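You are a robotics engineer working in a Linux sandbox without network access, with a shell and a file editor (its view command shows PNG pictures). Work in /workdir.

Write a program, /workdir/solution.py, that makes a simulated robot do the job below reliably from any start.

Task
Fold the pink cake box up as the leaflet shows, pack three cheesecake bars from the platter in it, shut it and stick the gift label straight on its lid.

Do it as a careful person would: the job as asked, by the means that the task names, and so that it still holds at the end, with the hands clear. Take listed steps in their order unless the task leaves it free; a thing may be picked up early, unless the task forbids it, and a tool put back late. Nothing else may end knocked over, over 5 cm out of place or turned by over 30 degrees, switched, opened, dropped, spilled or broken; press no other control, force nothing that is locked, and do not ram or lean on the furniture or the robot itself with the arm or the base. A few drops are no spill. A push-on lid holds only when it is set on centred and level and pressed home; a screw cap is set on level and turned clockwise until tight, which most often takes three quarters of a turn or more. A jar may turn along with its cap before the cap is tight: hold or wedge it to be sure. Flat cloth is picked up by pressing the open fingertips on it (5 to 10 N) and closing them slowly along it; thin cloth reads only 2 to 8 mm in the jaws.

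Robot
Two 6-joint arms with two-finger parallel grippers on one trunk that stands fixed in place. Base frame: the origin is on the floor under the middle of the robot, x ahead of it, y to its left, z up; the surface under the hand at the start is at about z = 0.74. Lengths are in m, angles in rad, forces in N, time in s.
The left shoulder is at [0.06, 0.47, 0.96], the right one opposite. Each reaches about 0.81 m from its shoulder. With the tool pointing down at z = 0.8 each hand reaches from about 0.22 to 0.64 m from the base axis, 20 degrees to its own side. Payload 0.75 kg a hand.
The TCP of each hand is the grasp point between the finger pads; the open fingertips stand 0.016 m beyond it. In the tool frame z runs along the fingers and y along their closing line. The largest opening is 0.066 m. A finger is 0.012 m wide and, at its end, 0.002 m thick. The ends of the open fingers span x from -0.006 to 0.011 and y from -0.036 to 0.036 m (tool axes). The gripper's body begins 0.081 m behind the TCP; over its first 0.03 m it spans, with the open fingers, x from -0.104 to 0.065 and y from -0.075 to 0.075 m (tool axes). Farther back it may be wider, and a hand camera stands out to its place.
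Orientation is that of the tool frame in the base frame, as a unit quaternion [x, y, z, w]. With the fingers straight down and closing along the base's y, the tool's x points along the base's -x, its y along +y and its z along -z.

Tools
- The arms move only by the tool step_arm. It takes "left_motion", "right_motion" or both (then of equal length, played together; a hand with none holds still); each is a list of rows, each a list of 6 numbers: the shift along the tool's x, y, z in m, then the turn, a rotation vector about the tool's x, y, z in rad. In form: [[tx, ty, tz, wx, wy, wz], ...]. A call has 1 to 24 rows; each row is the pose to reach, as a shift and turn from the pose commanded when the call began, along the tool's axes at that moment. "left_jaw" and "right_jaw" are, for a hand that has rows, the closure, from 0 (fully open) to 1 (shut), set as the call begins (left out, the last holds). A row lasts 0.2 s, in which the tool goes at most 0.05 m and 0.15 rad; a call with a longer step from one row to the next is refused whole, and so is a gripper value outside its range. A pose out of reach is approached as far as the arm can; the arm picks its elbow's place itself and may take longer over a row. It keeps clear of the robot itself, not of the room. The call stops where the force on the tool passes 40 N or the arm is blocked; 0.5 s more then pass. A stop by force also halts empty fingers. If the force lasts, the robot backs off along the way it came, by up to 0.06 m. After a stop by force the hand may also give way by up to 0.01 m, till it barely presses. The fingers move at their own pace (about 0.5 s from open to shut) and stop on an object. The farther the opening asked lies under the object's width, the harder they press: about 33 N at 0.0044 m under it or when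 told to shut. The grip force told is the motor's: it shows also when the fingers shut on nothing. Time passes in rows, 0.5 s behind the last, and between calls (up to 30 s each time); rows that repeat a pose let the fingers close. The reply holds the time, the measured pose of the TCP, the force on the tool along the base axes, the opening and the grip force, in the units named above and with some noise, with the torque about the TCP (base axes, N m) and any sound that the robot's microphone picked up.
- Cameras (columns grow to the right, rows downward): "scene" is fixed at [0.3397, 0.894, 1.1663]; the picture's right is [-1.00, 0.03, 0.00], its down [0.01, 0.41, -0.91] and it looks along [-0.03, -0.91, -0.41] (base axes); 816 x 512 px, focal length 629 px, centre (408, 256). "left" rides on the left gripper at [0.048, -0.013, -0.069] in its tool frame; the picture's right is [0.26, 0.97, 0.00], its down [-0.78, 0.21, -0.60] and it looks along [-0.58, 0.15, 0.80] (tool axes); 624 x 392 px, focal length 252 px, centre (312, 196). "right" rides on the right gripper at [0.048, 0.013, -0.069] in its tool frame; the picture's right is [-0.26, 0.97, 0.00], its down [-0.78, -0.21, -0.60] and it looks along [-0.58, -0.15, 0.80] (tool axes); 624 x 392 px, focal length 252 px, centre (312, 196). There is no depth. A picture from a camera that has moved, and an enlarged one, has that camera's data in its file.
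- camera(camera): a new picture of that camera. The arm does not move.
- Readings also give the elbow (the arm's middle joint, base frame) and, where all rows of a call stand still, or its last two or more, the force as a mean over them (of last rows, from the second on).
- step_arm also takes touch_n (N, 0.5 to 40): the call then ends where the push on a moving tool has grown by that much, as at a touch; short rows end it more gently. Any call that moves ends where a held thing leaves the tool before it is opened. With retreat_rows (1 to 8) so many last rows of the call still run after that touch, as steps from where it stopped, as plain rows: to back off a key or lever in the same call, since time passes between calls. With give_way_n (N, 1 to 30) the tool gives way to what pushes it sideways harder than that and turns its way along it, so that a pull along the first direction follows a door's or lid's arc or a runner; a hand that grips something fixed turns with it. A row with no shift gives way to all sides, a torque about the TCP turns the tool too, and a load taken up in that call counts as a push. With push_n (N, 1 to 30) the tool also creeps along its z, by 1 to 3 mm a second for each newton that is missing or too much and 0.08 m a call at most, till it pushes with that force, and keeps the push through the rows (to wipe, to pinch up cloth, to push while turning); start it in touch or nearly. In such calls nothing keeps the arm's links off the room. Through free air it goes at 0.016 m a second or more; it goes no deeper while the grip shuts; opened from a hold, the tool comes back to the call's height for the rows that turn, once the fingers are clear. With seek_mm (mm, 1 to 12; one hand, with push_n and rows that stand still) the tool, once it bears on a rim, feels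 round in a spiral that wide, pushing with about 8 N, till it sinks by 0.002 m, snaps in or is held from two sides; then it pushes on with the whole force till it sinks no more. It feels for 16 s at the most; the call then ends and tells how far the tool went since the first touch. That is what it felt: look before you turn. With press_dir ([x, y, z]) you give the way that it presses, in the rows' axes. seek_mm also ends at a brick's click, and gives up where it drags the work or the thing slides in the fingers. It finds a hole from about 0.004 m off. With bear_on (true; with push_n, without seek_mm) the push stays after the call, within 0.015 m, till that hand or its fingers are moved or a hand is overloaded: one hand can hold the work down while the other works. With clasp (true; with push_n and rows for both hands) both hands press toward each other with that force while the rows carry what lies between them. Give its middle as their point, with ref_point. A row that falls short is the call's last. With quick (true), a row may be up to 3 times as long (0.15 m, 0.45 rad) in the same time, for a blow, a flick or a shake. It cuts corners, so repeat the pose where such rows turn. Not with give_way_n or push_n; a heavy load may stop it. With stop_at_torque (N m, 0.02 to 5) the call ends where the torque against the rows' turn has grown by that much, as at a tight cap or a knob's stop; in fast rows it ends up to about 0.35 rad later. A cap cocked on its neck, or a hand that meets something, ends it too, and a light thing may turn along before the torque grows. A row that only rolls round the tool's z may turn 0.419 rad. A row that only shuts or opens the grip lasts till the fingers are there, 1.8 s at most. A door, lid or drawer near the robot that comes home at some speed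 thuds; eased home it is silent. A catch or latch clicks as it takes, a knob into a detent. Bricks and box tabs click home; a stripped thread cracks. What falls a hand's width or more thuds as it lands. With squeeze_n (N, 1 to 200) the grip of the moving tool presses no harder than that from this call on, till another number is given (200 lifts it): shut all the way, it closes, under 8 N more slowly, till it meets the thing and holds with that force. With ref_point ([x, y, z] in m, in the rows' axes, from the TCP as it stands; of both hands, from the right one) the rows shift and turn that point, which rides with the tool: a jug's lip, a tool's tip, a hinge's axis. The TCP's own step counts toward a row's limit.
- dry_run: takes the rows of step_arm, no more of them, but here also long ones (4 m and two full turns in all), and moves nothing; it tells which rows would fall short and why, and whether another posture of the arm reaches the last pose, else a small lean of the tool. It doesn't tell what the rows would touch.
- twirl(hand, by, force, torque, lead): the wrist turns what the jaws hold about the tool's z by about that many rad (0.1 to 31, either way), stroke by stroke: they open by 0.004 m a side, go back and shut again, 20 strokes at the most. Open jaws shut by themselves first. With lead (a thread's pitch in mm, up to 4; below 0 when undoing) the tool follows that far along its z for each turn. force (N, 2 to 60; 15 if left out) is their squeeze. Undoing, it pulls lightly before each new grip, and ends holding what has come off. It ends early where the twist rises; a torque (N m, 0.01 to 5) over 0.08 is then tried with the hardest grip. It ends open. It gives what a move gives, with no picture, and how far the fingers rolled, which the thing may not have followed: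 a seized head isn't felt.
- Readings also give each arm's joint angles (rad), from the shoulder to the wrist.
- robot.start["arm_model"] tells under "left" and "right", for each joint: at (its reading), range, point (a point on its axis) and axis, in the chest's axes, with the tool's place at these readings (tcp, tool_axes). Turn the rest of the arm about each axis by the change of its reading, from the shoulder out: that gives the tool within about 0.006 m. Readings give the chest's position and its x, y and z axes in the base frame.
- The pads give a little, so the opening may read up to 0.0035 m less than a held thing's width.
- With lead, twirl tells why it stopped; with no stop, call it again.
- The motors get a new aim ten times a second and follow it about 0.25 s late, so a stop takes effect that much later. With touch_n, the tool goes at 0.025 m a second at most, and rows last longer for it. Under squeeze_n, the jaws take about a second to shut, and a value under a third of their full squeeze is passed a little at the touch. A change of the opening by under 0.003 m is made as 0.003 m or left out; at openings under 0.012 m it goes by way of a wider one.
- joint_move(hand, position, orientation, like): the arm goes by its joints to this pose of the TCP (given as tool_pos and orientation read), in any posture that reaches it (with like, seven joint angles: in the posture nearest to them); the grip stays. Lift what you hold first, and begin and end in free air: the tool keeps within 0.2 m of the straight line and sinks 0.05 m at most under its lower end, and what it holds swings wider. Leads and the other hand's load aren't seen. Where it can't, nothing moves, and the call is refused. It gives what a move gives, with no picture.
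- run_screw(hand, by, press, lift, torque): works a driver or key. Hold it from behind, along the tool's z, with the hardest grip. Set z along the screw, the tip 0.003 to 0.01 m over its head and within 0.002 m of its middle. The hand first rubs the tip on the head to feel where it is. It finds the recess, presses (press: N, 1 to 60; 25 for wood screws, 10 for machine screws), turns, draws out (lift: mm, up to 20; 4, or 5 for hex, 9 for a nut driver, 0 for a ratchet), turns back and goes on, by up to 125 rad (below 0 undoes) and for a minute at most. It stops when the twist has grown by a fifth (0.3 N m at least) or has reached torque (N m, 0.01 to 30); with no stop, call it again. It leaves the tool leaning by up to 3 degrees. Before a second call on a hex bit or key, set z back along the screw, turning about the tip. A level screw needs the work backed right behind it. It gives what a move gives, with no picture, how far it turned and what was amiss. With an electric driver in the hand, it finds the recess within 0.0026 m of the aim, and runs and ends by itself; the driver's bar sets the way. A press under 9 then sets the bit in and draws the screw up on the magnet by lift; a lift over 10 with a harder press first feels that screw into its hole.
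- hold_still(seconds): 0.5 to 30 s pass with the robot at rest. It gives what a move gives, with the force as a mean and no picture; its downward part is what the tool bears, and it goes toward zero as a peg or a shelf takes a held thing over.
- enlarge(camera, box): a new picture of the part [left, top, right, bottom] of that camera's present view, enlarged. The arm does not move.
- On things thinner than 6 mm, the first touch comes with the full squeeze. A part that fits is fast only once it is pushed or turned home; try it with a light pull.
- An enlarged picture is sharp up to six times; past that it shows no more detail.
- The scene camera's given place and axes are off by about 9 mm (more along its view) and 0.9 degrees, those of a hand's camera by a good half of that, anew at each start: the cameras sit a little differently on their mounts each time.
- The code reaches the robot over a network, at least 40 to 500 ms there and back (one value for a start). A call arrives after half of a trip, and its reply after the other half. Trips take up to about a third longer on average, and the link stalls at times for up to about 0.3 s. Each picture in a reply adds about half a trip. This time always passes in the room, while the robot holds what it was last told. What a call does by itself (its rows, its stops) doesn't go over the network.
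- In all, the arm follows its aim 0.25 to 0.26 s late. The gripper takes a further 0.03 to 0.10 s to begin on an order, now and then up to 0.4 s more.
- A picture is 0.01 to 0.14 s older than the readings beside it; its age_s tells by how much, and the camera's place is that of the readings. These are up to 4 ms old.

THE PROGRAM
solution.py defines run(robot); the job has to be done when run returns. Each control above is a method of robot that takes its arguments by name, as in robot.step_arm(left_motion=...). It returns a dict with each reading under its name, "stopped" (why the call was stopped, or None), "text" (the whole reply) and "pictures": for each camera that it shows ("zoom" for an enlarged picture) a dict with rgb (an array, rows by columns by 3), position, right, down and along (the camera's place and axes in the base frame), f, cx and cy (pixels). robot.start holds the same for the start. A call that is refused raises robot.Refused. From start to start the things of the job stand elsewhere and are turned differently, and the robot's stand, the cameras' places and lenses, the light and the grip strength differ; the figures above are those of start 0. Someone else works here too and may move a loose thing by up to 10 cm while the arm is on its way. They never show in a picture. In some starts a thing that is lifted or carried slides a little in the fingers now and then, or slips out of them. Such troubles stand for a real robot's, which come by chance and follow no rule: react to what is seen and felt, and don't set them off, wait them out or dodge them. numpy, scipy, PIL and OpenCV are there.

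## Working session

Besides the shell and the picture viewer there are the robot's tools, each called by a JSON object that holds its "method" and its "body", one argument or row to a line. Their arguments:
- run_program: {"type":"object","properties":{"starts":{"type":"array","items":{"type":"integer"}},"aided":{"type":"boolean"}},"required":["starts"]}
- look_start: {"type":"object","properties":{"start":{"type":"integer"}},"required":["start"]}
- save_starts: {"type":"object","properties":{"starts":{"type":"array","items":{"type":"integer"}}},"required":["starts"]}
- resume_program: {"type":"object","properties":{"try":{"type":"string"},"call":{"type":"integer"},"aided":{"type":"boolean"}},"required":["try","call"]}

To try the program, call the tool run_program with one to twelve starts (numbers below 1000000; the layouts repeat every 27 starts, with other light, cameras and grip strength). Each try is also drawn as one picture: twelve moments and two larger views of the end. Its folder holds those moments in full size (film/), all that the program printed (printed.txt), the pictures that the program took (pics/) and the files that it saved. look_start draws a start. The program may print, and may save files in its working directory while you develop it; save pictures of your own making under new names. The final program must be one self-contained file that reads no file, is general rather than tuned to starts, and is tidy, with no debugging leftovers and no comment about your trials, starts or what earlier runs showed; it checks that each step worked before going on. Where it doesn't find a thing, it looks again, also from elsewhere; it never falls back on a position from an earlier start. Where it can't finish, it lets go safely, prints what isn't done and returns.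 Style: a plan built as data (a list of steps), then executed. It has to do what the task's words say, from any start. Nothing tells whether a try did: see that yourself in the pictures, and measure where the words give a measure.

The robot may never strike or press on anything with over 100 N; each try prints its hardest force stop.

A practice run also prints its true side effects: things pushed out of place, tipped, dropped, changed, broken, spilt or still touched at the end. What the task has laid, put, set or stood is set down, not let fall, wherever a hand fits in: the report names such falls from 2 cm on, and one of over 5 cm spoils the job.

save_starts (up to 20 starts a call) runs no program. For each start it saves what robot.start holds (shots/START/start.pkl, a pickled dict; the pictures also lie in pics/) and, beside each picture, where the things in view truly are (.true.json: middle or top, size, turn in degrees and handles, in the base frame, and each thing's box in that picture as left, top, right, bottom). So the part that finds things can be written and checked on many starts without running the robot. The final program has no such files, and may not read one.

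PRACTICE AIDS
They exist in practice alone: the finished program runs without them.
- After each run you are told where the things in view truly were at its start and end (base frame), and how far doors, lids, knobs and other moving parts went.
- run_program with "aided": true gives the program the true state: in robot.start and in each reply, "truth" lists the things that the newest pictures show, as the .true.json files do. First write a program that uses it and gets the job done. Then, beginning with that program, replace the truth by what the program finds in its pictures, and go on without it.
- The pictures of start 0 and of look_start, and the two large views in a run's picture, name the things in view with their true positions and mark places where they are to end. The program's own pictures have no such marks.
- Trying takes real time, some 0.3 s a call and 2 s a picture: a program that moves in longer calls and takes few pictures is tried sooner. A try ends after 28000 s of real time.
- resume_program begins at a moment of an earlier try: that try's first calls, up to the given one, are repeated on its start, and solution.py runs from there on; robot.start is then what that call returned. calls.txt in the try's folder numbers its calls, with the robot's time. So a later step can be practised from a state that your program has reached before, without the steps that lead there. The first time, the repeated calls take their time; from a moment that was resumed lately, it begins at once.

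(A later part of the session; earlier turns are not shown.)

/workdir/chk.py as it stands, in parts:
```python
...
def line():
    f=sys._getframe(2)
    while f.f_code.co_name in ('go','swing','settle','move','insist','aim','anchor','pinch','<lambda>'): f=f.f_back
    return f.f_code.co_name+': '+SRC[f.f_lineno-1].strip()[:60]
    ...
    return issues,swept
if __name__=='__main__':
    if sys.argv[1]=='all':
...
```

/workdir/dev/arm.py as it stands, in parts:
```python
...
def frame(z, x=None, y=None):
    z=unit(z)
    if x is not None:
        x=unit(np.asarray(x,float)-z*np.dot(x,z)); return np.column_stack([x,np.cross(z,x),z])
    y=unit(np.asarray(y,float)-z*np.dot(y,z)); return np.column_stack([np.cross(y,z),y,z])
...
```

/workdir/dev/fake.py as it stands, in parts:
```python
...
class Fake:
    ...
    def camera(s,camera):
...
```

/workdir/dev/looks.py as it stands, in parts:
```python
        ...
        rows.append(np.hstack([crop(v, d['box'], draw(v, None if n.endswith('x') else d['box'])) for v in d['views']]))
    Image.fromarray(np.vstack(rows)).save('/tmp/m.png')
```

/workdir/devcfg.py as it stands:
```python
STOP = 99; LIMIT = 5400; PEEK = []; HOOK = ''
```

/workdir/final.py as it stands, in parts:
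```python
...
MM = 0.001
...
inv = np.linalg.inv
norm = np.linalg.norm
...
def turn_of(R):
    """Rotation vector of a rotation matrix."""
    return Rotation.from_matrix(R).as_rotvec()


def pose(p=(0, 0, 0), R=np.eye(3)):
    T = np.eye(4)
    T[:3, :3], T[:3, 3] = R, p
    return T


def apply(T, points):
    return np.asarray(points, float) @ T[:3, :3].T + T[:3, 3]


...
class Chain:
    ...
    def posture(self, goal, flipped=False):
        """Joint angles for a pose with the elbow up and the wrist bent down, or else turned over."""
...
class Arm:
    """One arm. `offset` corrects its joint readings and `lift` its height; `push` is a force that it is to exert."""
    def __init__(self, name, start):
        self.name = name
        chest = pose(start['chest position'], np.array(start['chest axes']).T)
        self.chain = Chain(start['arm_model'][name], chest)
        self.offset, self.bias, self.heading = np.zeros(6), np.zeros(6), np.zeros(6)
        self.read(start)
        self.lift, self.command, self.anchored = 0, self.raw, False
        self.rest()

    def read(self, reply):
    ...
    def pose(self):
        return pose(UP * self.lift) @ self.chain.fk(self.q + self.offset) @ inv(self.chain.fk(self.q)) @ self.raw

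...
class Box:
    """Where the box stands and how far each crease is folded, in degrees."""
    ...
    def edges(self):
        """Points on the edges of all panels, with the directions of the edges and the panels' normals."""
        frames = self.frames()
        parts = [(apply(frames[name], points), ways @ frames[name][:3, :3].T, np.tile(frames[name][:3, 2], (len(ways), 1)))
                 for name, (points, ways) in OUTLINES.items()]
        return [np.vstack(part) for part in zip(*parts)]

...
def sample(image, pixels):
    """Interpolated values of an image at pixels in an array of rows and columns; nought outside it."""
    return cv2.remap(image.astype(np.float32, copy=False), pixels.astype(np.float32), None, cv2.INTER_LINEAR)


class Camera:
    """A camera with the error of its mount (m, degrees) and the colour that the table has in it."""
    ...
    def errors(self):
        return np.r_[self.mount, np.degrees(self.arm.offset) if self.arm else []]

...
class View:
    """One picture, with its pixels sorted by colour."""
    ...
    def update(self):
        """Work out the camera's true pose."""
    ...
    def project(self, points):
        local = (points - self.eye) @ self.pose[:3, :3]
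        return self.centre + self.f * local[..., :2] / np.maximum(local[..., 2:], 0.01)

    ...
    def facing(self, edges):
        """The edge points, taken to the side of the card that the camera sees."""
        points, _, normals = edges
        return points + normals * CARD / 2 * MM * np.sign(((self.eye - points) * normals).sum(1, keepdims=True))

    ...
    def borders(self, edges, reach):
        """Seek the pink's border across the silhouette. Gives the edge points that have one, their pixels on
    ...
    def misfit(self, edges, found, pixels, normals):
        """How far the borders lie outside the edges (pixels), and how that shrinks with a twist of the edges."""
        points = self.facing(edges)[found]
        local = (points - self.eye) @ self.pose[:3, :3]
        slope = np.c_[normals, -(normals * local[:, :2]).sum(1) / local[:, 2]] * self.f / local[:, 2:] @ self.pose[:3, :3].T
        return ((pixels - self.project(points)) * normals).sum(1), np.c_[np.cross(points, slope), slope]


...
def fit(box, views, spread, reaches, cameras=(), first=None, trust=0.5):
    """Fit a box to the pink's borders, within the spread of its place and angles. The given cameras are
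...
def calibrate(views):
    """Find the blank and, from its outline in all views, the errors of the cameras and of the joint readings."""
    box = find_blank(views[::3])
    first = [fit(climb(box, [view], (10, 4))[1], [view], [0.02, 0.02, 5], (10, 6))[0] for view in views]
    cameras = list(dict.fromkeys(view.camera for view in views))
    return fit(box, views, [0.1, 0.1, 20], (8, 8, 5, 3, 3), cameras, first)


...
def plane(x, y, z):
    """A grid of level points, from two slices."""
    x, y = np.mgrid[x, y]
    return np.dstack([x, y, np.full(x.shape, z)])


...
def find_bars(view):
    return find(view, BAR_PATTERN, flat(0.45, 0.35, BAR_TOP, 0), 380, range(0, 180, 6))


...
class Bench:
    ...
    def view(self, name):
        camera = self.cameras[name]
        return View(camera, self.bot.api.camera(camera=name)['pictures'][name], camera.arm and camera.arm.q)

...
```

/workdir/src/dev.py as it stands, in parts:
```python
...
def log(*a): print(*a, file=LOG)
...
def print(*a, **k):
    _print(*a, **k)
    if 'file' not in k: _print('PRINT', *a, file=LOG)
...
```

```bash
cd /workdir && cat > dev/rcal.py <<'E'
"""recalibrate from a run's saved survey pictures"""
import sys,pickle,time,glob,json,re,os,numpy as np,cv2
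exec(''.join(open(f).read() for f in sorted(glob.glob('/workdir/src/[a-g]_*.py'))))
np.set_printoptions(precision=2,suppress=True,linewidth=200)
def pic(f):
    p=json.load(open(f[:-4]+'.json')); p['rgb']=cv2.imread(f)[...,::-1]; return p
def campose(p): return pose(p['position'],Rotation.from_matrix(np.array([p['right'],p['down'],p['along']]).T).as_matrix())
ST=pickle.load(open('/workdir/shots/28/start.pkl','rb'))
def mkview(cams,f,flip=False):
    n=f[:-4].split('_')[-1]; p=pic(f); c=cams[n]; q=None
    if c.arm:
        T=campose(p)@inv(inv(Arm(n,ST).raw)@campose(ST['pictures'][n])); q=c.arm.chain.posture(T,flip)[0]
    v=View(c,p,q); v.file=f; return v
def load(run):
    cams={n:Camera(n,Arm(n,ST)) for n in('left','right')}; cams['scene']=Camera('scene')
    fs=[f for f in sorted(glob.glob(f'/workdir/runs/{run}/pics/*.png')) if '/000_' not in f]
    k=[i for i,f in enumerate(fs) if 'scene' in f][0]
    return cams,[mkview(cams,f) for f in fs[:k+1]],fs[k+1:]
def draw(view,box,reach=3):
    im=np.clip(view.rgb*190,0,255).astype(np.uint8).copy(); e=box.edges()
    for p in view.project(view.facing(e)): cv2.circle(im,tuple(np.clip(p,-3000,3000).round().astype(int).tolist()),0,(0,0,255),-1)
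    f,px,n,_=view.borders(e,reach)
    for p in px: cv2.circle(im,tuple(p.round().astype(int).tolist()),1,(0,255,0),-1)
    return im
def report(run,cams,views,box,share,rest):
    lk=pickle.load(open(sorted(glob.glob(f'/workdir/runs/{run}/look*.pkl'))[0],'rb')); t=lk[5]
    print(run,'box err',(box.place-[*t['centre'][:2],t['yaw']])*[1000,1000,1],round(share,2))
    for n,c in cams.items():
        sc=np.r_[[1000]*3,[1]*(len(c.errors())-3)]; print('  ',n,c.errors()*sc)
        if n!='scene': print('    run',lk[6][n][0]*sc)
    e=box.edges()
    for n in ('left','right'): print('   rms',n,np.array([np.median(np.abs(v.misfit(e,*v.borders(e,5)[:3])[0])) for v in views if v.camera.name==n]),[len(v.borders(e,5)[0]) for v in views if v.camera.name==n])
    tb=eval([l for l in open(f'/workdir/runs/{run}/log.txt') if l.startswith('BARS')][0].split('] [')[1].join('[ '))
    for b in find_bars(mkview(cams,rest[0]))[:1]: print('   bar',min(((b[:2,3]-c[:2])*1000 for c,_ in tb),key=norm))
if __name__=='__main__':
  for run in sys.argv[1:]:
    cams,views,rest=load(run); box,sd,share=calibrate(views[::-1]); report(run,cams,views,box,share,rest)
    pickle.dump((box.place,{n:c.errors() for n,c in cams.items()}),open(f'/tmp/{run}.cal','wb'))
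    cv2.imwrite('/tmp/cal.png',np.vstack([np.hstack(r) for r in np.array([draw(v,box,5) for v in views if v.camera.name=='left']+[np.zeros((392,624,3),np.uint8)]*2).reshape(3,3,392,624,3)])[...,::-1])
E
nproc; time python3 dev/rcal.py 091_start28 094_start28
```

```text
2
091_start28 box err [ 8.7  -7.45 -2.05] 0.96
   left [-2.04  0.49  7.21  0.25 -0.49  0.04  1.74  0.92 -0.86 -0.96 -5.57 -1.97]
    run [-1.94  0.44  7.1   0.22 -0.51  0.06  1.77  0.98 -0.91 -0.94 -5.57 -1.97]
   right [ 3.5   3.68 -0.41 -0.54 -0.3   0.46 -2.79 -0.15  0.37  2.76  1.72  3.99]
    run [ 3.65  3.64 -0.32 -0.54 -0.36  0.55 -2.82 -0.19  0.42  2.75  1.71  3.89]
   scene [-21.45  -3.52  -1.79   0.32   0.69   0.78]
   rms left [0.43 0.32 0.35 0.43 0.6  0.69 0.37] [110, 38, 120, 115, 96, 111, 100]
   rms right [0.17 0.15 0.31 0.2  0.27 0.28 0.17] [78, 40, 78, 117, 84, 144, 109]Traceback (most recent call last):
  File "/workdir/dev/rcal.py", line 37, in <module>
    cams,views,rest=load(run); box,sd,share=calibrate(views[::-1]); report(run,cams,views,box,share,rest)
                                                                    ~~~~~~^^^^^^^^^^^^^^^^^^^^^^^^^^^^^^^
  File "/workdir/dev/rcal.py", line 33, in report
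    tb=eval([l for l in open(f'/workdir/runs/{run}/log.txt') if l.startswith('BARS')][0].split('] [')[1].join('[ '))
  File "<string>", line 2
    
IndentationError: unexpected indent

real	0m6.387s
user	0m6.128s
sys	0m0.254s
```

View /tmp/cal.png

```text
The path /tmp/cal.png does not exist. Please provide a valid path.
```

```bash
cd /workdir && sed -i "s/\[0\].split('\] \[')\[1\].join('\[ '))/[0].strip().split('] [')[1].join(['[','']))/" dev/rcal.py && python3 dev/rcal.py 094_start27 094_start30 094_start92 094_start28
```

```text
094_start27 box err [-1.3   2.65  0.84] 0.99
   left [  1.5    0.96 -13.86  -0.36  -0.3    0.23  -1.23   0.66  -0.59   0.77   3.37  -2.61]
    run [  1.49   1.12 -13.96  -0.35  -0.27   0.19  -1.22   0.67  -0.58   0.76   3.35  -2.63]
   right [-1.79  0.14  4.84  0.13  0.34 -0.2   0.62  0.65 -0.91  0.48 -0.32 -2.59]
    run [-1.85  0.17  4.89  0.13  0.38 -0.23  0.62  0.63 -0.88  0.48 -0.33 -2.56]
   scene [ 8.27 -0.2  -6.36 -0.28  0.18  0.18]
   rms left [0.18 0.14 0.31 0.19 0.34 0.26 0.16] [77, 39, 77, 117, 101, 156, 98]
   rms right [0.17 0.14 0.23 0.21 0.32 0.26 0.19] [89, 30, 86, 111, 101, 132, 103]
   bar [-7.14  1.68]
094_start30 box err [ 4.59  0.42 -0.04] 0.98
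   left [ 6.72  1.6   0.27  0.15  0.66  0.2  -0.1   0.58 -0.73  0.39 -0.56  0.78]
    run [ 6.73  1.64  0.27  0.15  0.65  0.21 -0.11  0.57 -0.73  0.39 -0.56  0.78]
   right [ 3.23  1.03 -0.09  0.36 -0.1  -0.3   0.81  0.64 -0.53 -1.99 -1.4  -0.86]
    run [ 3.11  0.98 -0.11  0.35 -0.03 -0.4   0.81  0.66 -0.55 -1.99 -1.4  -0.74]
   scene [ 4.17  0.96  6.56  0.41 -0.51  0.83]
   rms left [0.27 0.27 0.33 0.14 0.34 0.4  0.16] [92, 74, 94, 160, 115, 138, 136]
   rms right [0.15 0.47 0.23 0.17 0.44 0.33 0.21] [123, 72, 106, 111, 108, 112, 131]
   bar [ 4.37 -0.22]
094_start92 box err [-0.87 -5.15 -0.92] 0.99
   left [-2.78 -1.83  1.77 -0.55  0.14 -0.22 -0.09  0.03 -0.09  3.35 -2.15  2.03]
    run [-2.71 -1.78  1.68 -0.56  0.09 -0.17 -0.1   0.04 -0.09  3.35 -2.15  2.09]
   right [ 0.   -0.35 -5.93 -0.13 -0.31  0.6  -0.85  0.7  -1.12 -0.61  4.31  4.44]
    run [ 0.09 -0.3  -6.07 -0.15 -0.35  0.61 -0.82  0.74 -1.15 -0.61  4.32  4.44]
   scene [-8.24  2.24  7.96 -0.2  -0.01  0.17]
   rms left [0.22 0.19 0.29 0.21 0.22 0.24 0.22] [118, 70, 116, 184, 143, 134, 163]
   rms right [0.28 0.27 0.25 0.21 0.29 0.33 0.21] [96, 67, 88, 166, 140, 136, 147]
   bar [ 7.68 -6.89]
094_start28 box err [ 1.22 -3.34 -1.21] 0.88
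   left [-6.66 -5.47  8.08 -0.11 -0.04  0.39  1.78 -1.5   1.55 -0.77 -6.14 -1.5 ]
    run [-6.51 -5.53  7.83 -0.15 -0.15  0.5   1.77 -1.46  1.53 -0.76 -6.15 -1.42]
   right [ 3.68  3.42 -0.37 -0.53 -0.33  0.44 -1.88 -0.19  0.38  2.77  1.73  4.03]
    run [ 4.02  3.45 -0.21 -0.53 -0.44  0.57 -1.88 -0.23  0.43  2.79  1.71  3.91]
   scene [-8.57 -2.53 -8.52  0.26  0.27  0.55]
   rms left [0.58 0.69 0.58 0.35 1.39 2.7  0.35] [109, 38, 124, 112, 96, 102, 100]
   rms right [0.2  0.1  0.32 0.22 0.23 0.26 0.23] [78, 39, 78, 114, 86, 144, 108]
   bar [ 12.  -17.5]
```

View /tmp/cal.png

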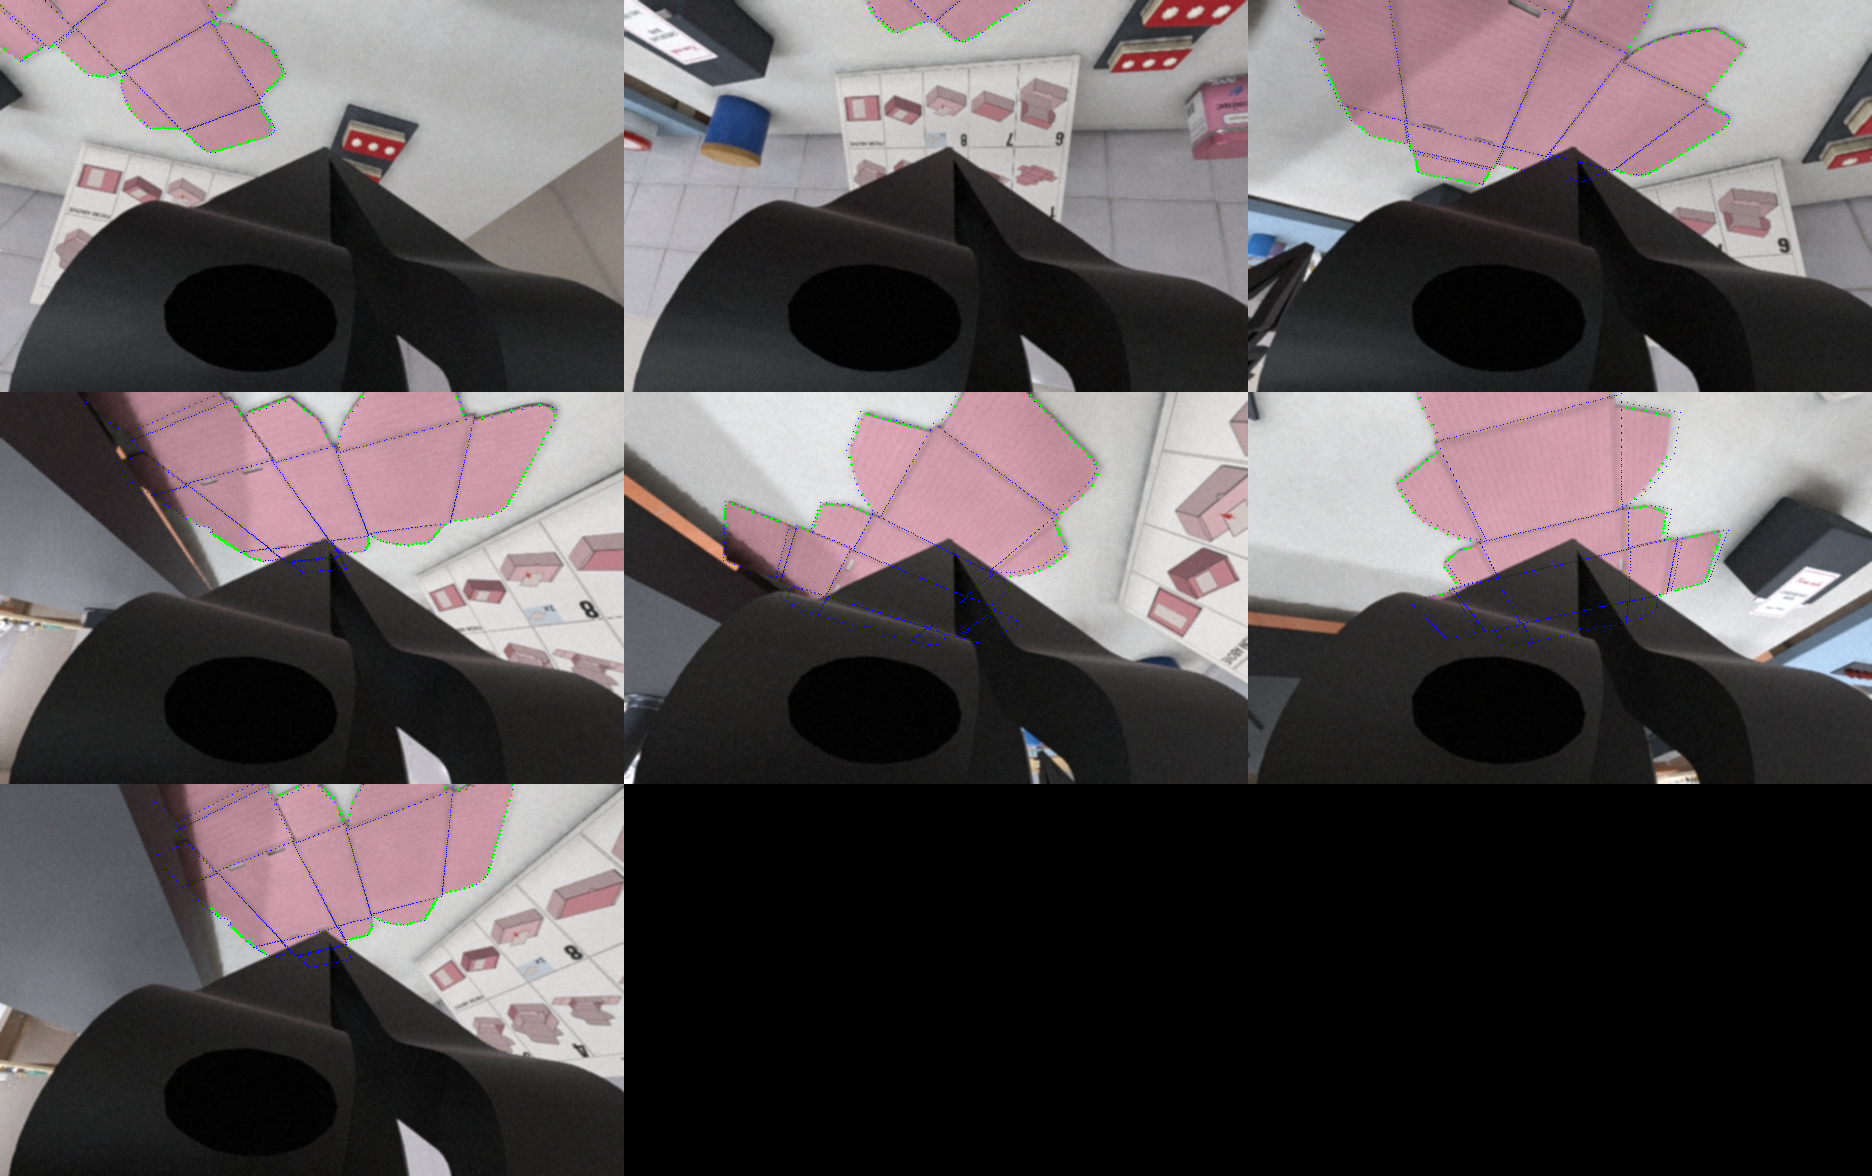

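```bash
cd /workdir && cat > /tmp/t1.py <<'E'
import sys; sys.argv=['x']; exec(open('/workdir/dev/rcal.py').read())
for run in ('091_start28','094_start28'):
    cams,views,rest=load(run); box,sd,share=calibrate(views[::-1])
    for k in range(2):
        box,sd,share=fit(box,views,[0.1,0.1,20],(12,12,8,8,5,3,3),list(cams.values())); report(run,cams,views,box,share,rest)
    # each view on its own
    for v in views:
        if v.camera.name=='left':
            c=Camera('x'); w=View.__new__(View); w.__dict__.update(v.__dict__); w.camera=c; w.told=v.pose.copy(); w.update()
            b,_,sh=fit(box,[w],[1e-6,1e-6,1e-4],(12,8,5,3,3),[c]); print(v.file[-12:],np.degrees(v.q).round(),c.mount*[1e3,1e3,1e3,1,1,1],np.median(np.abs(w.misfit(box.edges(),*w.borders(box.edges(),5)[:3])[0])).round(2),json.load(open(v.file[:-4]+'.json'))['age_s'])
E
python3 /tmp/t1.py | grep -v 'run \|scene\| right'
```

```text
091_start28 box err [ 8.7  -7.46 -2.05] 0.96
   left [-2.05  0.49  7.22  0.25 -0.49  0.04  1.74  0.92 -0.86 -0.96 -5.57 -1.97]
   rms left [0.43 0.32 0.35 0.43 0.6  0.69 0.37] [110, 38, 120, 115, 96, 111, 100]
   bar [ 17.49 -17.51]
091_start28 box err [ 8.7  -7.46 -2.05] 0.96
   left [-2.05  0.49  7.22  0.25 -0.49  0.04  1.74  0.92 -0.86 -0.96 -5.57 -1.97]
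   rms left [0.43 0.32 0.35 0.43 0.6  0.69 0.37] [110, 38, 120, 115, 96, 111, 100]
   bar [ 17.49 -17.51]
004_left.png [ 42. -19. 119.  -8.  72.  44.] [-0.02 -0.38  0.72  0.09  0.06 -0.06] 0.19 0.031
008_left.png [ 60.  -2. 106. -36.  56.  56.] [ 0.3  -1.29  2.99  0.    0.14 -0.09] 0.11 0.022
011_left.png [ 63.   2. 124. -29.  38.  43.] [ 0.92  1.26 -0.28  0.2  -0.14 -0.17] 0.2 0.02
015_left.png [  19.   -1.  131.   53.   49. -107.] [-0.15 -0.57  1.35  0.03  0.11  0.01] 0.17 0.049
018_left.png [  26.   27.   77.   15.   80. -102.] [-0.12  0.04 -0.41 -0.12  0.22  0.01] 0.29 0.042
022_left.png [  32.   50.   34.   13.  102. -135.] [-1.63  1.08 -0.97  0.1   0.    0.03] 0.22 0.048
025_left.png [ 29. -16. 125.  26.  58. -73.] [ 0.11 -0.33  1.41 -0.13  0.12 -0.06] 0.17 0.037
094_start28 box err [ 1.18 -3.32 -1.21] 0.88
   left [-6.59 -5.45  8.06 -0.11 -0.05  0.38  1.78 -1.49  1.54 -0.77 -6.14 -1.5 ]
   rms left [0.58 0.7  0.57 0.35 1.4  2.68 0.34] [110, 38, 124, 112, 96, 101, 100]
   bar [ 11.64 -15.57]
094_start28 box err [ 1.18 -3.32 -1.21] 0.88
   left [-6.59 -5.45  8.06 -0.12 -0.05  0.38  1.78 -1.49  1.54 -0.77 -6.14 -1.5 ]
   rms left [0.58 0.7  0.57 0.35 1.4  2.69 0.34] [110, 38, 124, 112, 96, 101, 100]
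   bar [ 11.64 -15.57]
004_left.png [ 42. -19. 119.  -8.  72.  44.] [ 1.87  1.64 -2.89  0.21  0.25 -0.22] 0.18 0.044
008_left.png [ 60.  -2. 105. -35.  57.  56.] [ 1.91 -0.77  0.    0.05  0.36 -0.01] 0.16 0.028
011_left.png [ 63.   2. 124. -29.  38.  43.] [-1.77  4.06  0.33  0.72  0.18 -0.09] 0.19 0.023
015_left.png [  19.   -1.  131.   53.   49. -107.] [ 2.96  2.66  0.98  0.39 -0.25 -0.41] 0.16 0.032
018_left.png [  25.   27.   77.   15.   80. -102.] [-0.39 -1.79  2.29  0.34 -0.17 -0.76] 0.28 0.039
022_left.png [  32.   51.   33.   13.  102. -135.] [ 1.74  4.97 -3.4   1.07  0.46  0.39] 0.23 0.039
025_left.png [ 29. -15. 125.  27.  58. -74.] [ 2.01  5.2   1.33  0.45 -0.14 -0.48] 0.17 0.032
```

```bash
cd /workdir && cat > /tmp/t2.py <<'E'
import sys; sys.argv=['x']; exec(open('/workdir/dev/rcal.py').read())
res={}
for run in ('089_start28','091_start28','094_start28'):
    cams,views,rest=load(run); box,sd,share=calibrate(views[::-1])
    for i,v in enumerate(views):
        if v.camera.name!='scene':
            c=Camera('x'); c.spread=lambda:np.r_[[.05]*3,[10]*3]; w=View.__new__(View); w.__dict__.update(v.__dict__); w.camera=c; w.told=v.pose.copy(); w.update()
            fit(box,[w],[1e-6,1e-6,1e-4],(12,8,5,3,3),[c])
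            true=Box(0.310,0.004,-56).frame@inv(box.frame)@w.pose
            res.setdefault((v.camera.name,i//2),[]).append(np.r_[(true[:3,3]-v.told[:3,3])*1e3,np.degrees(turn_of(true[:3,:3]@v.told[:3,:3].T))])
for k in sorted(res): print(k,*[r.round(1) for r in res[k]])
E
python3 /tmp/t2.py
```

```text
('left', 0) [ 1.2 -9.7 -4.5 -3.  -4.3 -3.9] [ 1.2 -9.7 -4.6 -3.  -4.3 -3.9] [ 1.1 -9.6 -5.  -3.  -4.4 -4. ]
('left', 1) [ -4.3 -16.8  -2.6  -2.8  -2.4  -5.9] [ -4.7 -18.   -3.2  -2.6  -2.5  -6. ] [ -5.8 -13.5  -4.3  -3.1  -2.7  -6.2]
('left', 2) [ -9.2 -18.4  -1.7  -4.   -1.2  -5.8] [ -9.3 -18.5  -1.7  -4.   -1.1  -5.7] [ -9.  -18.5  -1.6  -4.   -1.1  -5.7]
('left', 3) [-1.5 -5.4 -5.7  2.6 -5.5  0.1] [-1.4 -5.3 -5.8  2.6 -5.5  0.1] [-1.5 -5.3 -5.8  2.6 -5.4  0.2]
('left', 4) [ -6.5 -11.7  -8.   -1.4  -5.7  -1.7] [ -6.2 -11.8  -8.   -1.3  -5.7  -1.7] [ -6.6 -11.8  -7.9  -1.3  -5.8  -1.7]
('left', 5) [-13.  -10.1  -5.3  -2.2  -5.7  -1.6] [-13.2 -10.   -5.8  -2.1  -5.6  -1.7] [ -9.4 -12.6   6.4  -3.4  -7.5  -1.6]
('left', 6) [ -0.2 -12.5  -3.4  -0.7  -5.9  -0.8] [ -0.3 -12.4  -3.4  -0.7  -5.9  -0.8] [ -0.3 -12.5  -3.4  -0.7  -5.9  -0.8]
('right', 0) [ 1.   6.6  3.8  1.4  2.7 -7.1] [ 1.5  6.2  4.   1.4  2.8 -7.1] [ 1.3  6.3  4.1  1.4  2.8 -7.1]
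('right', 1) [ 1.8  6.1  3.6  2.1  2.8 -7.5] [ 1.6  6.1  3.7  2.1  2.7 -7.5] [ 1.8  6.3  4.1  2.1  2.8 -7.5]
('right', 2) [ 2.1  0.9  0.   1.6  2.5 -8.1] [ 1.7  1.   0.2  1.6  2.5 -8.1] [ 2.   1.   0.2  1.6  2.5 -8.1]
('right', 3) [-7.3  2.9  7.2  2.9  5.  -6. ] [-7.3  2.8  7.1  3.   5.  -6. ] [-7.4  2.8  7.2  3.   4.9 -6. ]
('right', 4) [-9.5 -5.7  6.   1.1  3.7 -6.3] [-9.7 -5.7  6.   1.1  3.7 -6.3] [-9.5 -5.7  6.   1.1  3.7 -6.3]
('right', 5) [ -2.6 -13.8   2.3   0.4   4.2  -5.2] [ -2.7 -13.7   2.4   0.4   4.2  -5.2] [ -2.5 -13.5   2.5   0.4   4.3  -5.2]
('right', 6) [-10.2   2.9   4.    2.4   4.7  -6. ] [-10.4   3.    3.9   2.4   4.7  -6. ] [-10.3   3.    4.    2.4   4.7  -6. ]
```

```bash
cd /workdir && cat > /tmp/t3.py <<'E'
import sys; sys.argv=['x']; exec(open('/workdir/dev/rcal.py').read())
ims=[]
for run in ('094_start30','094_start92'):
    cams,views,rest=load(run); box,sd,share=calibrate(views[::-1])
    for v in views:
        for s in (-1,1):
            P=plane(slice(75,100,0.1),slice(-45,45,0.2),2.8)*[s,1,1]; W=apply(box.frame,P*MM); px=v.project(W)
            d=norm(W[125,225]-v.eye); steep=(v.eye-W[125,225])[2]/d
            if (px>0).all() and (px[...,0]<623).all() and sample(v.dark,px).max()<0.5 and d<0.26 and steep>0.85:
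                im=np.clip(sample(v.rgb,px)*220,0,255).astype(np.uint8).copy()
                for x in (80,85,90,95): cv2.line(im,(0,(x-75)*10),(30,(x-75)*10),(0,0,255),1); cv2.line(im,(215,(x-75)*10),(235,(x-75)*10),(0,0,255),1)
                e=apply(inv(box.frame),v.eye)*1000; cv2.putText(im,'eye %d %d %d'%(e[0]*s,e[1],e[2]),(40,20),0,0.6,(0,0,0)); ims.append(im)
ims=ims[:8]; ims+=[ims[0]*0]*(-len(ims)%4)
cv2.imwrite('/tmp/m.png',np.vstack([np.hstack(ims[i:i+4]) for i in range(0,len(ims),4)])[...,::-1])
E
python3 /tmp/t3.py; (python3 dev/rcal.py $(ls runs | grep '^0\(89\|91\|94\)_') > /tmp/rcal_all.txt 2>&1 &)
```

```text
Traceback (most recent call last):
  File "/tmp/t3.py", line 13, in <module>
    ims=ims[:8]; ims+=[ims[0]*0]*(-len(ims)%4)
                       ~~~^^^
IndexError: list index out of range
```

View /tmp/m.png

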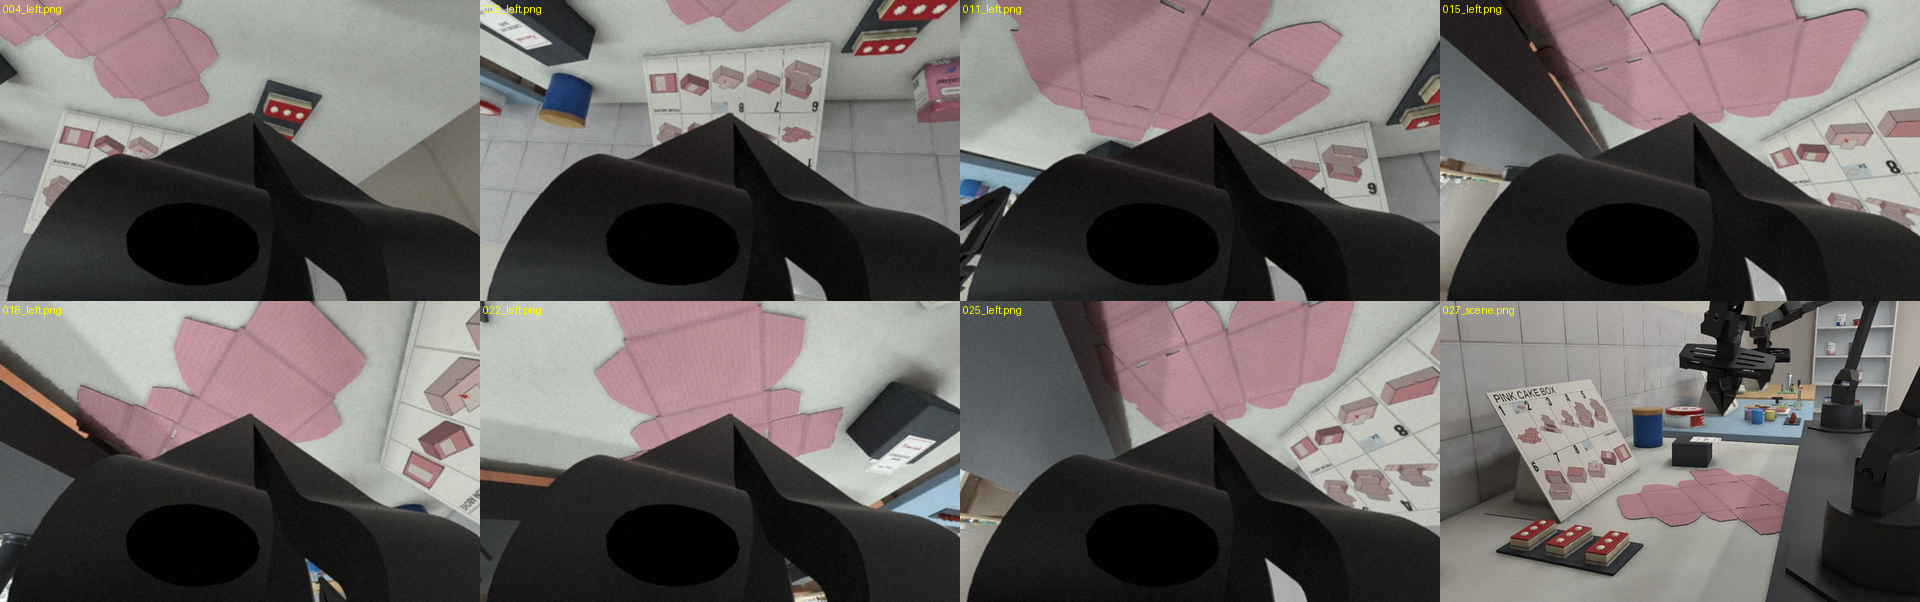

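```bash
cd /workdir && sed -i 's/and d<0.26 and steep>0.85/and d<0.36 and abs(apply(inv(box.frame),v.eye)[0]*s-0.088)<0.11/; s/slice(-45,45,0.2)/slice(-45,45,0.2)/; s/(px>0).all()/(px[:,100:350]>0).all()/; s/sample(v.dark,px).max()<0.5/sample(v.dark,px).mean()<0.3/' /tmp/t3.py && python3 /tmp/t3.py
```

```text
(no output)
```

View /tmp/m.png

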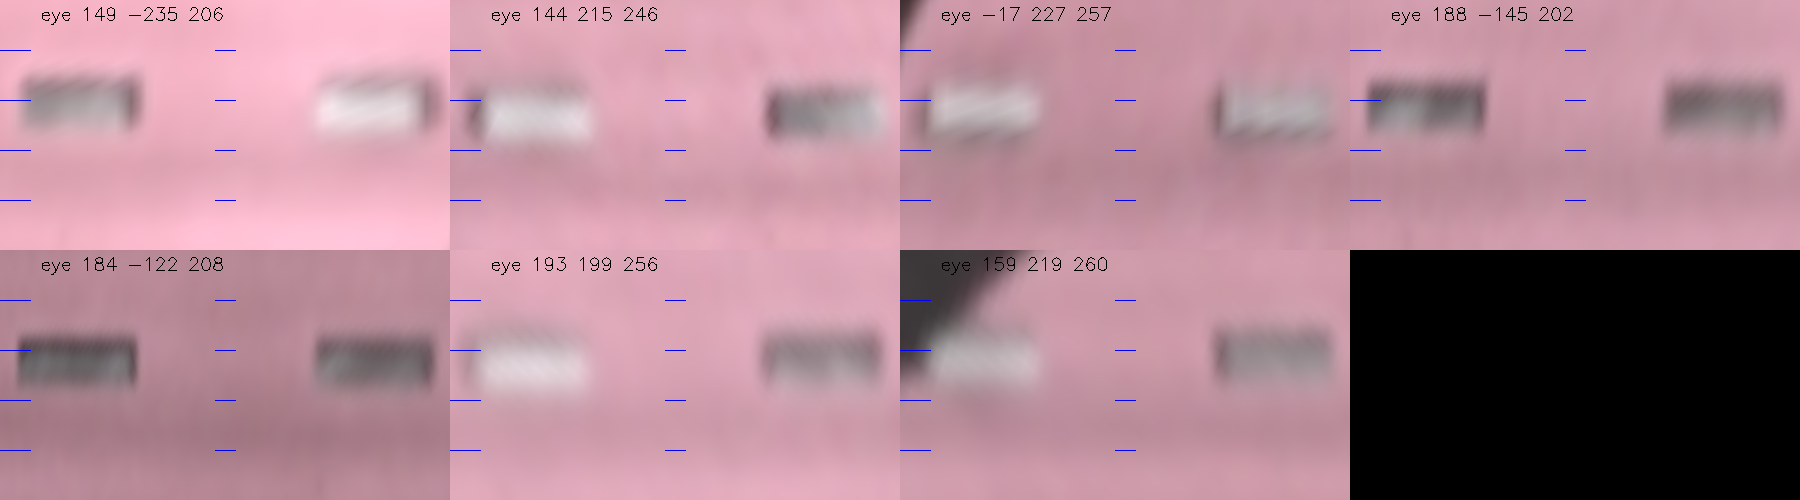

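```bash
cd /workdir; for d in runs/09[14]_* runs/089_*; do l=$(grep 'next 23' $d/log.txt | grep -o '[LR]W=[0-9]*' | tr '\n' ' '); [ -n "$l" ] && echo "$d $l looks $(awk '/next 23/{p=1} /next 24/{p=0} p' $d/log.txt | grep -c '^LOOK') maxF $(awk '/next 23/{p=1} /next 24/{p=0} p' $d/log.txt | grep 'shut:[0-9]*<carry' | grep ' R\[' | sed -n '8,13p' | sed 's/.*F\[//; s/\].*//' | awk '{printf "%s/%s ", $2, $3}')"; done; grep -c . /tmp/rcal_all.txt; grep 'box err\|rms\|bar' /tmp/rcal_all.txt | sed 's/\] \[.*/]/' | paste - - - - | sed 's/  */ /g; s/rms//g; s/box err//' | cut -c1-190 | awk '/ (0\.[6-9]|[1-9]\.)[0-9]* .*right|right.* (0\.[6-9]|[1-9]\.).*bar/' | head -0; python3 - <<'E'
import re
t=open('/tmp/rcal_all.txt').read().split('\n0')
for b in t:
    r=[max(map(float,m.split())) for m in re.findall(r'rms \w+ \[(.*?)\]',b)]
    if r and max(r)>0.5: print(b[:11],r,re.findall(r'bar (.*)',b))
print(len(t))
E
```

```text
runs/091_start31 LW=83 RW=86  looks 1 maxF 1/1 2/5 3/7 2/6 1/5 0/5 
runs/091_start59 LW=82 RW=86  looks 1 maxF 2/2 0/2 4/5 0/4 3/5 -1/4 
runs/091_start60 LW=82 RW=82  looks 1 maxF 3/4 3/6 2/7 0/7 0/3 -2/5 
runs/091_start62 LW=82 RW=85  looks 1 maxF 2/4 3/8 1/6 1/4 -2/6 -1/4 
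runs/091_start63 LW=80 RW=81  looks 1 maxF 2/3 1/3 2/1 3/6 4/10 2/6 
runs/091_start64 LW=85 RW=81  looks 1 maxF 2/4 4/7 2/6 1/3 0/7 1/4 
runs/091_start65 LW=77 RW=79  looks 1 maxF 3/6 6/8 6/9 2/3 -1/6 0/4 
runs/094_start27 LW=83 RW=81  looks 1 maxF 2/4 2/5 2/5 3/5 0/5 -1/4 
runs/094_start30 LW=84 RW=84  looks 1 maxF 2/6 1/5 1/4 1/4 -3/5 1/3 
runs/094_start61 LW=82 RW=87  looks 1 maxF 3/5 3/6 1/6 0/3 -2/5 -1/3 
runs/094_start64 LW=82 RW=86  looks 1 maxF 1/2 0/3 1/5 3/7 4/10 1/2 
runs/094_start87 LW=81 RW=86  looks 1 maxF 0/2 3/4 3/8 1/6 -1/3 -2/5 
runs/094_start89 LW=81 RW=87  looks 1 maxF 4/7 2/5 1/4 -1/5 -2/4 1/2 
runs/094_start90 LW=84 RW=85  looks 1 maxF 2/3 2/5 1/6 0/5 -2/7 -2/5 
runs/094_start92 LW=79 RW=79  looks 4 maxF 1/4 3/6 5/8 6/12 9/14 7/7 
runs/094_start94 LW=85 RW=80  looks 1 maxF 2/5 3/8 1/5 1/3 -1/4 -1/4 
runs/089_start29 LW=80 RW=82  looks 1 maxF 4/6 2/7 2/7 0/4 -2/6 -2/5 
runs/089_start31 LW=84 RW=88  looks 4 maxF 2/4 3/6 1/5 2/2 -1/5 -2/8 
runs/089_start33 LW=81 RW=81  looks 1 maxF 0/3 3/6 3/7 4/10 1/5 -2/6 
runs/089_start36 LW=82 RW=87  looks 1 maxF 2/4 2/5 3/8 0/6 0/5 -2/4 
runs/089_start37 LW=81 RW=87  looks 1 maxF 2/6 2/7 2/5 1/2 -2/5 1/4 
runs/089_start38 LW=83 RW=81  looks 1 maxF 0/4 3/5 5/8 5/10 1/5 -2/5 
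runs/089_start39 LW=81 RW=80  looks 1 maxF 3/7 4/8 7/10 1/6 0/4 0/5 
runs/089_start40 LW=85 RW=85  looks 1 maxF 2/6 1/5 1/4 0/4 -1/5 0/3 
238
89_start30  [0.4, 0.52] ['[5.   0.11]']
89_start35  [0.61, 0.52] ['[ 1.56 -2.98]']
89_start39  [0.51, 0.36] ['[ 1.55 -5.37]']
89_start40  [0.52, 0.32] ['[-1.66  3.92]']
91_start28  [0.69, 0.31] ['[ 17.49 -17.51]']
91_start62  [0.72, 0.32] ['[ 2.71 -3.23]']
91_start64  [0.24, 0.56] ['[ 7.07 -3.13]']
94_start28  [2.7, 0.32] ['[ 12.  -17.5]']
27
```

```bash
cd /workdir && for s in 92 90 61; do echo == $s; awk '/next 21/{p=1} /next 23/{p=0} p' runs/094_start$s/log.txt | grep 'squeeze_wing:[0-9]*<fold_wing\|^==' | sed 's/<fold_wing:[0-9]*//; s/ step squeeze_wing//' | cut -c1-110 | grep -v 'w30.[0-9]$\|w29.[0-9]$\|w[12]\.[0-9]$' ; done; grep -n "def squeeze_wing" solution.py
```

```text
== 92
== call 976 t=1624 next 21:fold the left wing | F=90 B=89 T=60 LFE=90 LBE=90 LW=60 LO=90 LT=86 LI=93 RFE=90 RB
  986:1502 L[-262.4  -26.8  232.7] F[0 0 0] w66.0
  987 join squeeze_wing:1502
  988 join squeeze_wing:1502
  989 join squeeze_wing:1502
  990 join squeeze_wing:1502
  991 join squeeze_wing:1502
  992:1502 L[-190.4   53.1  123.9] F[ 0 -1  0] w37.0
  993:1503 L[-148.9   52.5  123.5] F[-1 -2  1] w37.0
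  994:1503 L[-148.5   53.8  124.2] F[ 0 -1  1] w37.0
  995:1503 L[-147.9   53.6  125.4] F[1 1 0] w37.0
  996:1504 L[-84.   50.1 127.1] F[-2 -3  0] w37.0
  997:1505 L[-67.4  48.  126.9] F[-4 -3  2] w37.2
  998:1506 L[-52.5  45.9 126.9] F[-4 -2  1] w37.2
  999:1507 L[-50.8  50.2 126.7] F[-1 -2  1] w14.7
  1001:1509 L[-59.6  45.3 126. ] F[ 1  1 -2] w41.8
  1002:1510 L[-152.6   41.9  127.2] F[ 1  1 -1] w41.8
== call 1018 t=1687 next 22:fold the right wing | F=90 B=90 T=60 LFE=90 LBE=90 LW=81 LO=90 LT=86 LI=93 RFE=90 
  1029:1502 R[235.8 -43.9 230.9] F[0 0 0] w65.8
  1030 join squeeze_wing:1502
  1031 join squeeze_wing:1502
  1032 join squeeze_wing:1502
  1033 join squeeze_wing:1502
  1034 join squeeze_wing:1502
  1035:1502 R[189.5  49.1 123.1] F[ 0 -2  1] w36.7
  1036:1503 R[148.8  47.9 122.4] F[ 1 -3  1] w36.7
  1037:1503 R[148.3  51.5 123.6] F[ 0 -1  1] w36.7
  1038:1503 R[148.3  51.7 123.6] F[ 0 -1  0] w36.7
  1039:1504 R[ 82.4  48.  127. ] F[ 3 -3  2] w37.0
  1040:1505 R[ 65.5  46.7 126.7] F[ 3 -3  2] w37.0
  1041:1506 R[ 51.8  45.1 126.7] F[ 2 -3  0] w37.0
  1042:1507 R[ 50.   48.7 126.6] F[1 0 1] w17.2
  1044:1509 R[ 57.9  42.8 125.1] F[-1  2 -3] w42.5
  1045:1510 R[152.1  40.7 126. ] F[-1  3 -2] w42.5
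== 90
== call 918 t=1745 next 21:fold the left wing | F=90 B=89 T=62 LFE=90 LBE=90 LW=62 LO=90 LT=87 LI=92 RFE=90 RB
  928:1502 L[-234.   -48.   231.3] F[ 0  0 -1] w65.8
  929 join squeeze_wing:1502
  930 join squeeze_wing:1502
  931 join squeeze_wing:1502
  932 join squeeze_wing:1502
  933 join squeeze_wing:1502
  934:1502 L[-192.3   50.3  123.7] F[-1 -2  0] w36.7
  935:1503 L[-150.9   49.3  124.2] F[-1 -1  1] w36.7
  936:1504 L[-79.1  47.7 126.1] F[-3 -2  1] w37.1
  937:1505 L[-62.   46.2 126.5] F[-4 -3  1] w37.1
  938:1505 L[-62.   47.5 125.8] F[-2 -3  2] w37.1
  939:1505 L[-63.7  49.4 125.2] F[-2 -2  1] w37.1
  940:1505 L[-66.3  51.2 124. ] F[-2 -3  1] w37.1
  941:1506 L[-56.9  52.4 123.6] F[-4 -3  1] w37.1
  942:1506 L[-52.3  48.8 123.7] F[-3 -2  1] w37.1
  943:1507 L[-49.2  50.8 124.7] F[-2 -1  1] w14.0
  945:1509 L[-55.5  43.7 125.9] F[ 2  3 -1] w42.3
  946:1510 L[-149.5   42.2  125.6] F[ 1  1 -3] w42.3
== call 962 t=1820 next 22:fold the right wing | F=90 B=90 T=61 LFE=90 LBE=90 LW=87 LO=90 LT=87 LI=92 RFE=90 R
  972:1502 R[264.2 -39.  231.4] F[ 0 -1  0] w65.8
  973 join squeeze_wing:1502
  974 join squeeze_wing:1502
  975 join squeeze_wing:1502
  976 join squeeze_wing:1502
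  977 join squeeze_wing:1502
  978:1502 R[190.5  47.3 124.6] F[ 0 -2  1] w36.7
  979:1503 R[150.1  47.8 124.4] F[ 1 -2  0] w36.7
  980:1503 R[149.8  52.8 124.3] F[ 0  0 -1] w36.7
  981:1503 R[149.4  52.5 124.8] F[-1 -1  0] w36.7
  982:1504 R[ 80.3  45.3 125.3] F[ 4 -3  2] w36.7
  983:1505 R[ 63.4  43.8 125.2] F[ 3 -3  1] w36.7
  984:1505 R[ 63.4  44.7 124.3] F[ 2 -2  0] w36.7
  985:1505 R[ 63.2  45.  123.7] F[ 3 -2  2] w36.7
  986:1505 R[ 64.5  46.5 123.3] F[ 2 -1  1] w36.7
  987:1506 R[ 55.8  47.3 123.4] F[ 3 -4  2] w36.7
  988:1506 R[ 53.6  46.9 123.6] F[ 3 -2  2] w36.7
  989:1507 R[ 50.4  49.4 124.4] F[ 1 -1  1] w15.0
  991:1509 R[ 56.7  39.2 124.5] F[ 0  2 -2] w42.3
  992:1510 R[151.3  38.8 124.6] F[-1  3 -2] w42.3
== 61
== call 957 t=1730 next 21:fold the left wing | F=90 B=89 T=60 LFE=90 LBE=90 LW=60 LO=90 LT=85 LI=95 RFE=90 RB
  967:1502 L[-242.2  -53.5  233.9] F[0 0 0] w66.0
  968 join squeeze_wing:1502
  969 join squeeze_wing:1502
  970 join squeeze_wing:1502
  971 join squeeze_wing:1502
  972 join squeeze_wing:1502
  973:1502 L[-189.9   54.9  127.7] F[-1 -1  2] w37.0
  974:1503 L[-149.    54.5  126.4] F[ 0 -1  1] w37.0
  975:1503 L[-148.8   55.2  125.8] F[ 0 -1  1] w37.0
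  976:1503 L[-149.4   54.5  124.9] F[0 1 0] w37.0
  977:1504 L[-81.3  45.3 126.6] F[-2 -2  2] w37.0
  978:1505 L[-63.4  43.3 125.3] F[-3 -3  1] w37.3
  979:1505 L[-63.   44.3 125.7] F[-3 -2  0] w37.3
  980:1505 L[-62.9  44.4 125.6] F[-1 -3  2] w37.0
  981:1505 L[-65.4  47.1 125. ] F[-2 -2  1] w37.3
  982:1506 L[-55.2  47.4 125.6] F[-3 -3  0] w37.3
  983:1506 L[-53.8  48.  125.9] F[-1 -1  1] w37.0
  984:1507 L[-52.   49.3 126. ] F[-2 -2  1] w11.6
  986:1509 L[-58.1  39.5 124.2] F[ 1  3 -1] w41.6
  987:1510 L[-152.    38.4  125.2] F[ 1  2 -1] w41.6
== call 1003 t=1805 next 22:fold the right wing | F=89 B=90 T=60 LFE=90 LBE=90 LW=85 LO=90 LT=84 LI=95 RFE=90 
  1013:1502 R[253.3 -49.9 231.4] F[0 0 0] w66.0
  1014 join squeeze_wing:1502
  1015 join squeeze_wing:1502
  1016 join squeeze_wing:1502
  1017 join squeeze_wing:1502
  1018 join squeeze_wing:1502
  1019:1502 R[189.2  46.8 124.3] F[ 1 -2  0] w37.0
  1020:1503 R[149.   46.1 124.4] F[ 1 -2  1] w37.0
  1021:1503 R[148.4  48.2 124.1] F[ 1 -3  0] w37.0
  1022:1503 R[147.5  51.  125.9] F[0 0 1] w37.0
  1023:1504 R[ 81.4  47.  123.6] F[ 3 -3  1] w37.0
  1024:1505 R[ 63.8  46.1 123.2] F[ 2 -3  1] w37.3
  1025:1505 R[ 63.4  47.4 124.1] F[ 1 -3  1] w37.3
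  1026:1505 R[ 63.4  47.5 124. ] F[ 2 -3  0] w37.3
  1027:1505 R[ 64.5  48.2 123.2] F[ 2 -3  0] w37.3
  1028:1506 R[ 56.1  49.  122.2] F[ 2 -3  1] w37.3
  1029:1506 R[ 52.4  46.6 122.1] F[ 3 -2  0] w37.0
  1030:1507 R[ 50.9  50.5 123.5] F[1 0 0] w8.3
  1032:1509 R[ 57.3  43.7 124.6] F[-2  2 -2] w42.2
  1033:1510 R[151.6  40.4 124.4] F[-1  3 -1] w42.2
1491:    def squeeze_wing(self, s):
```

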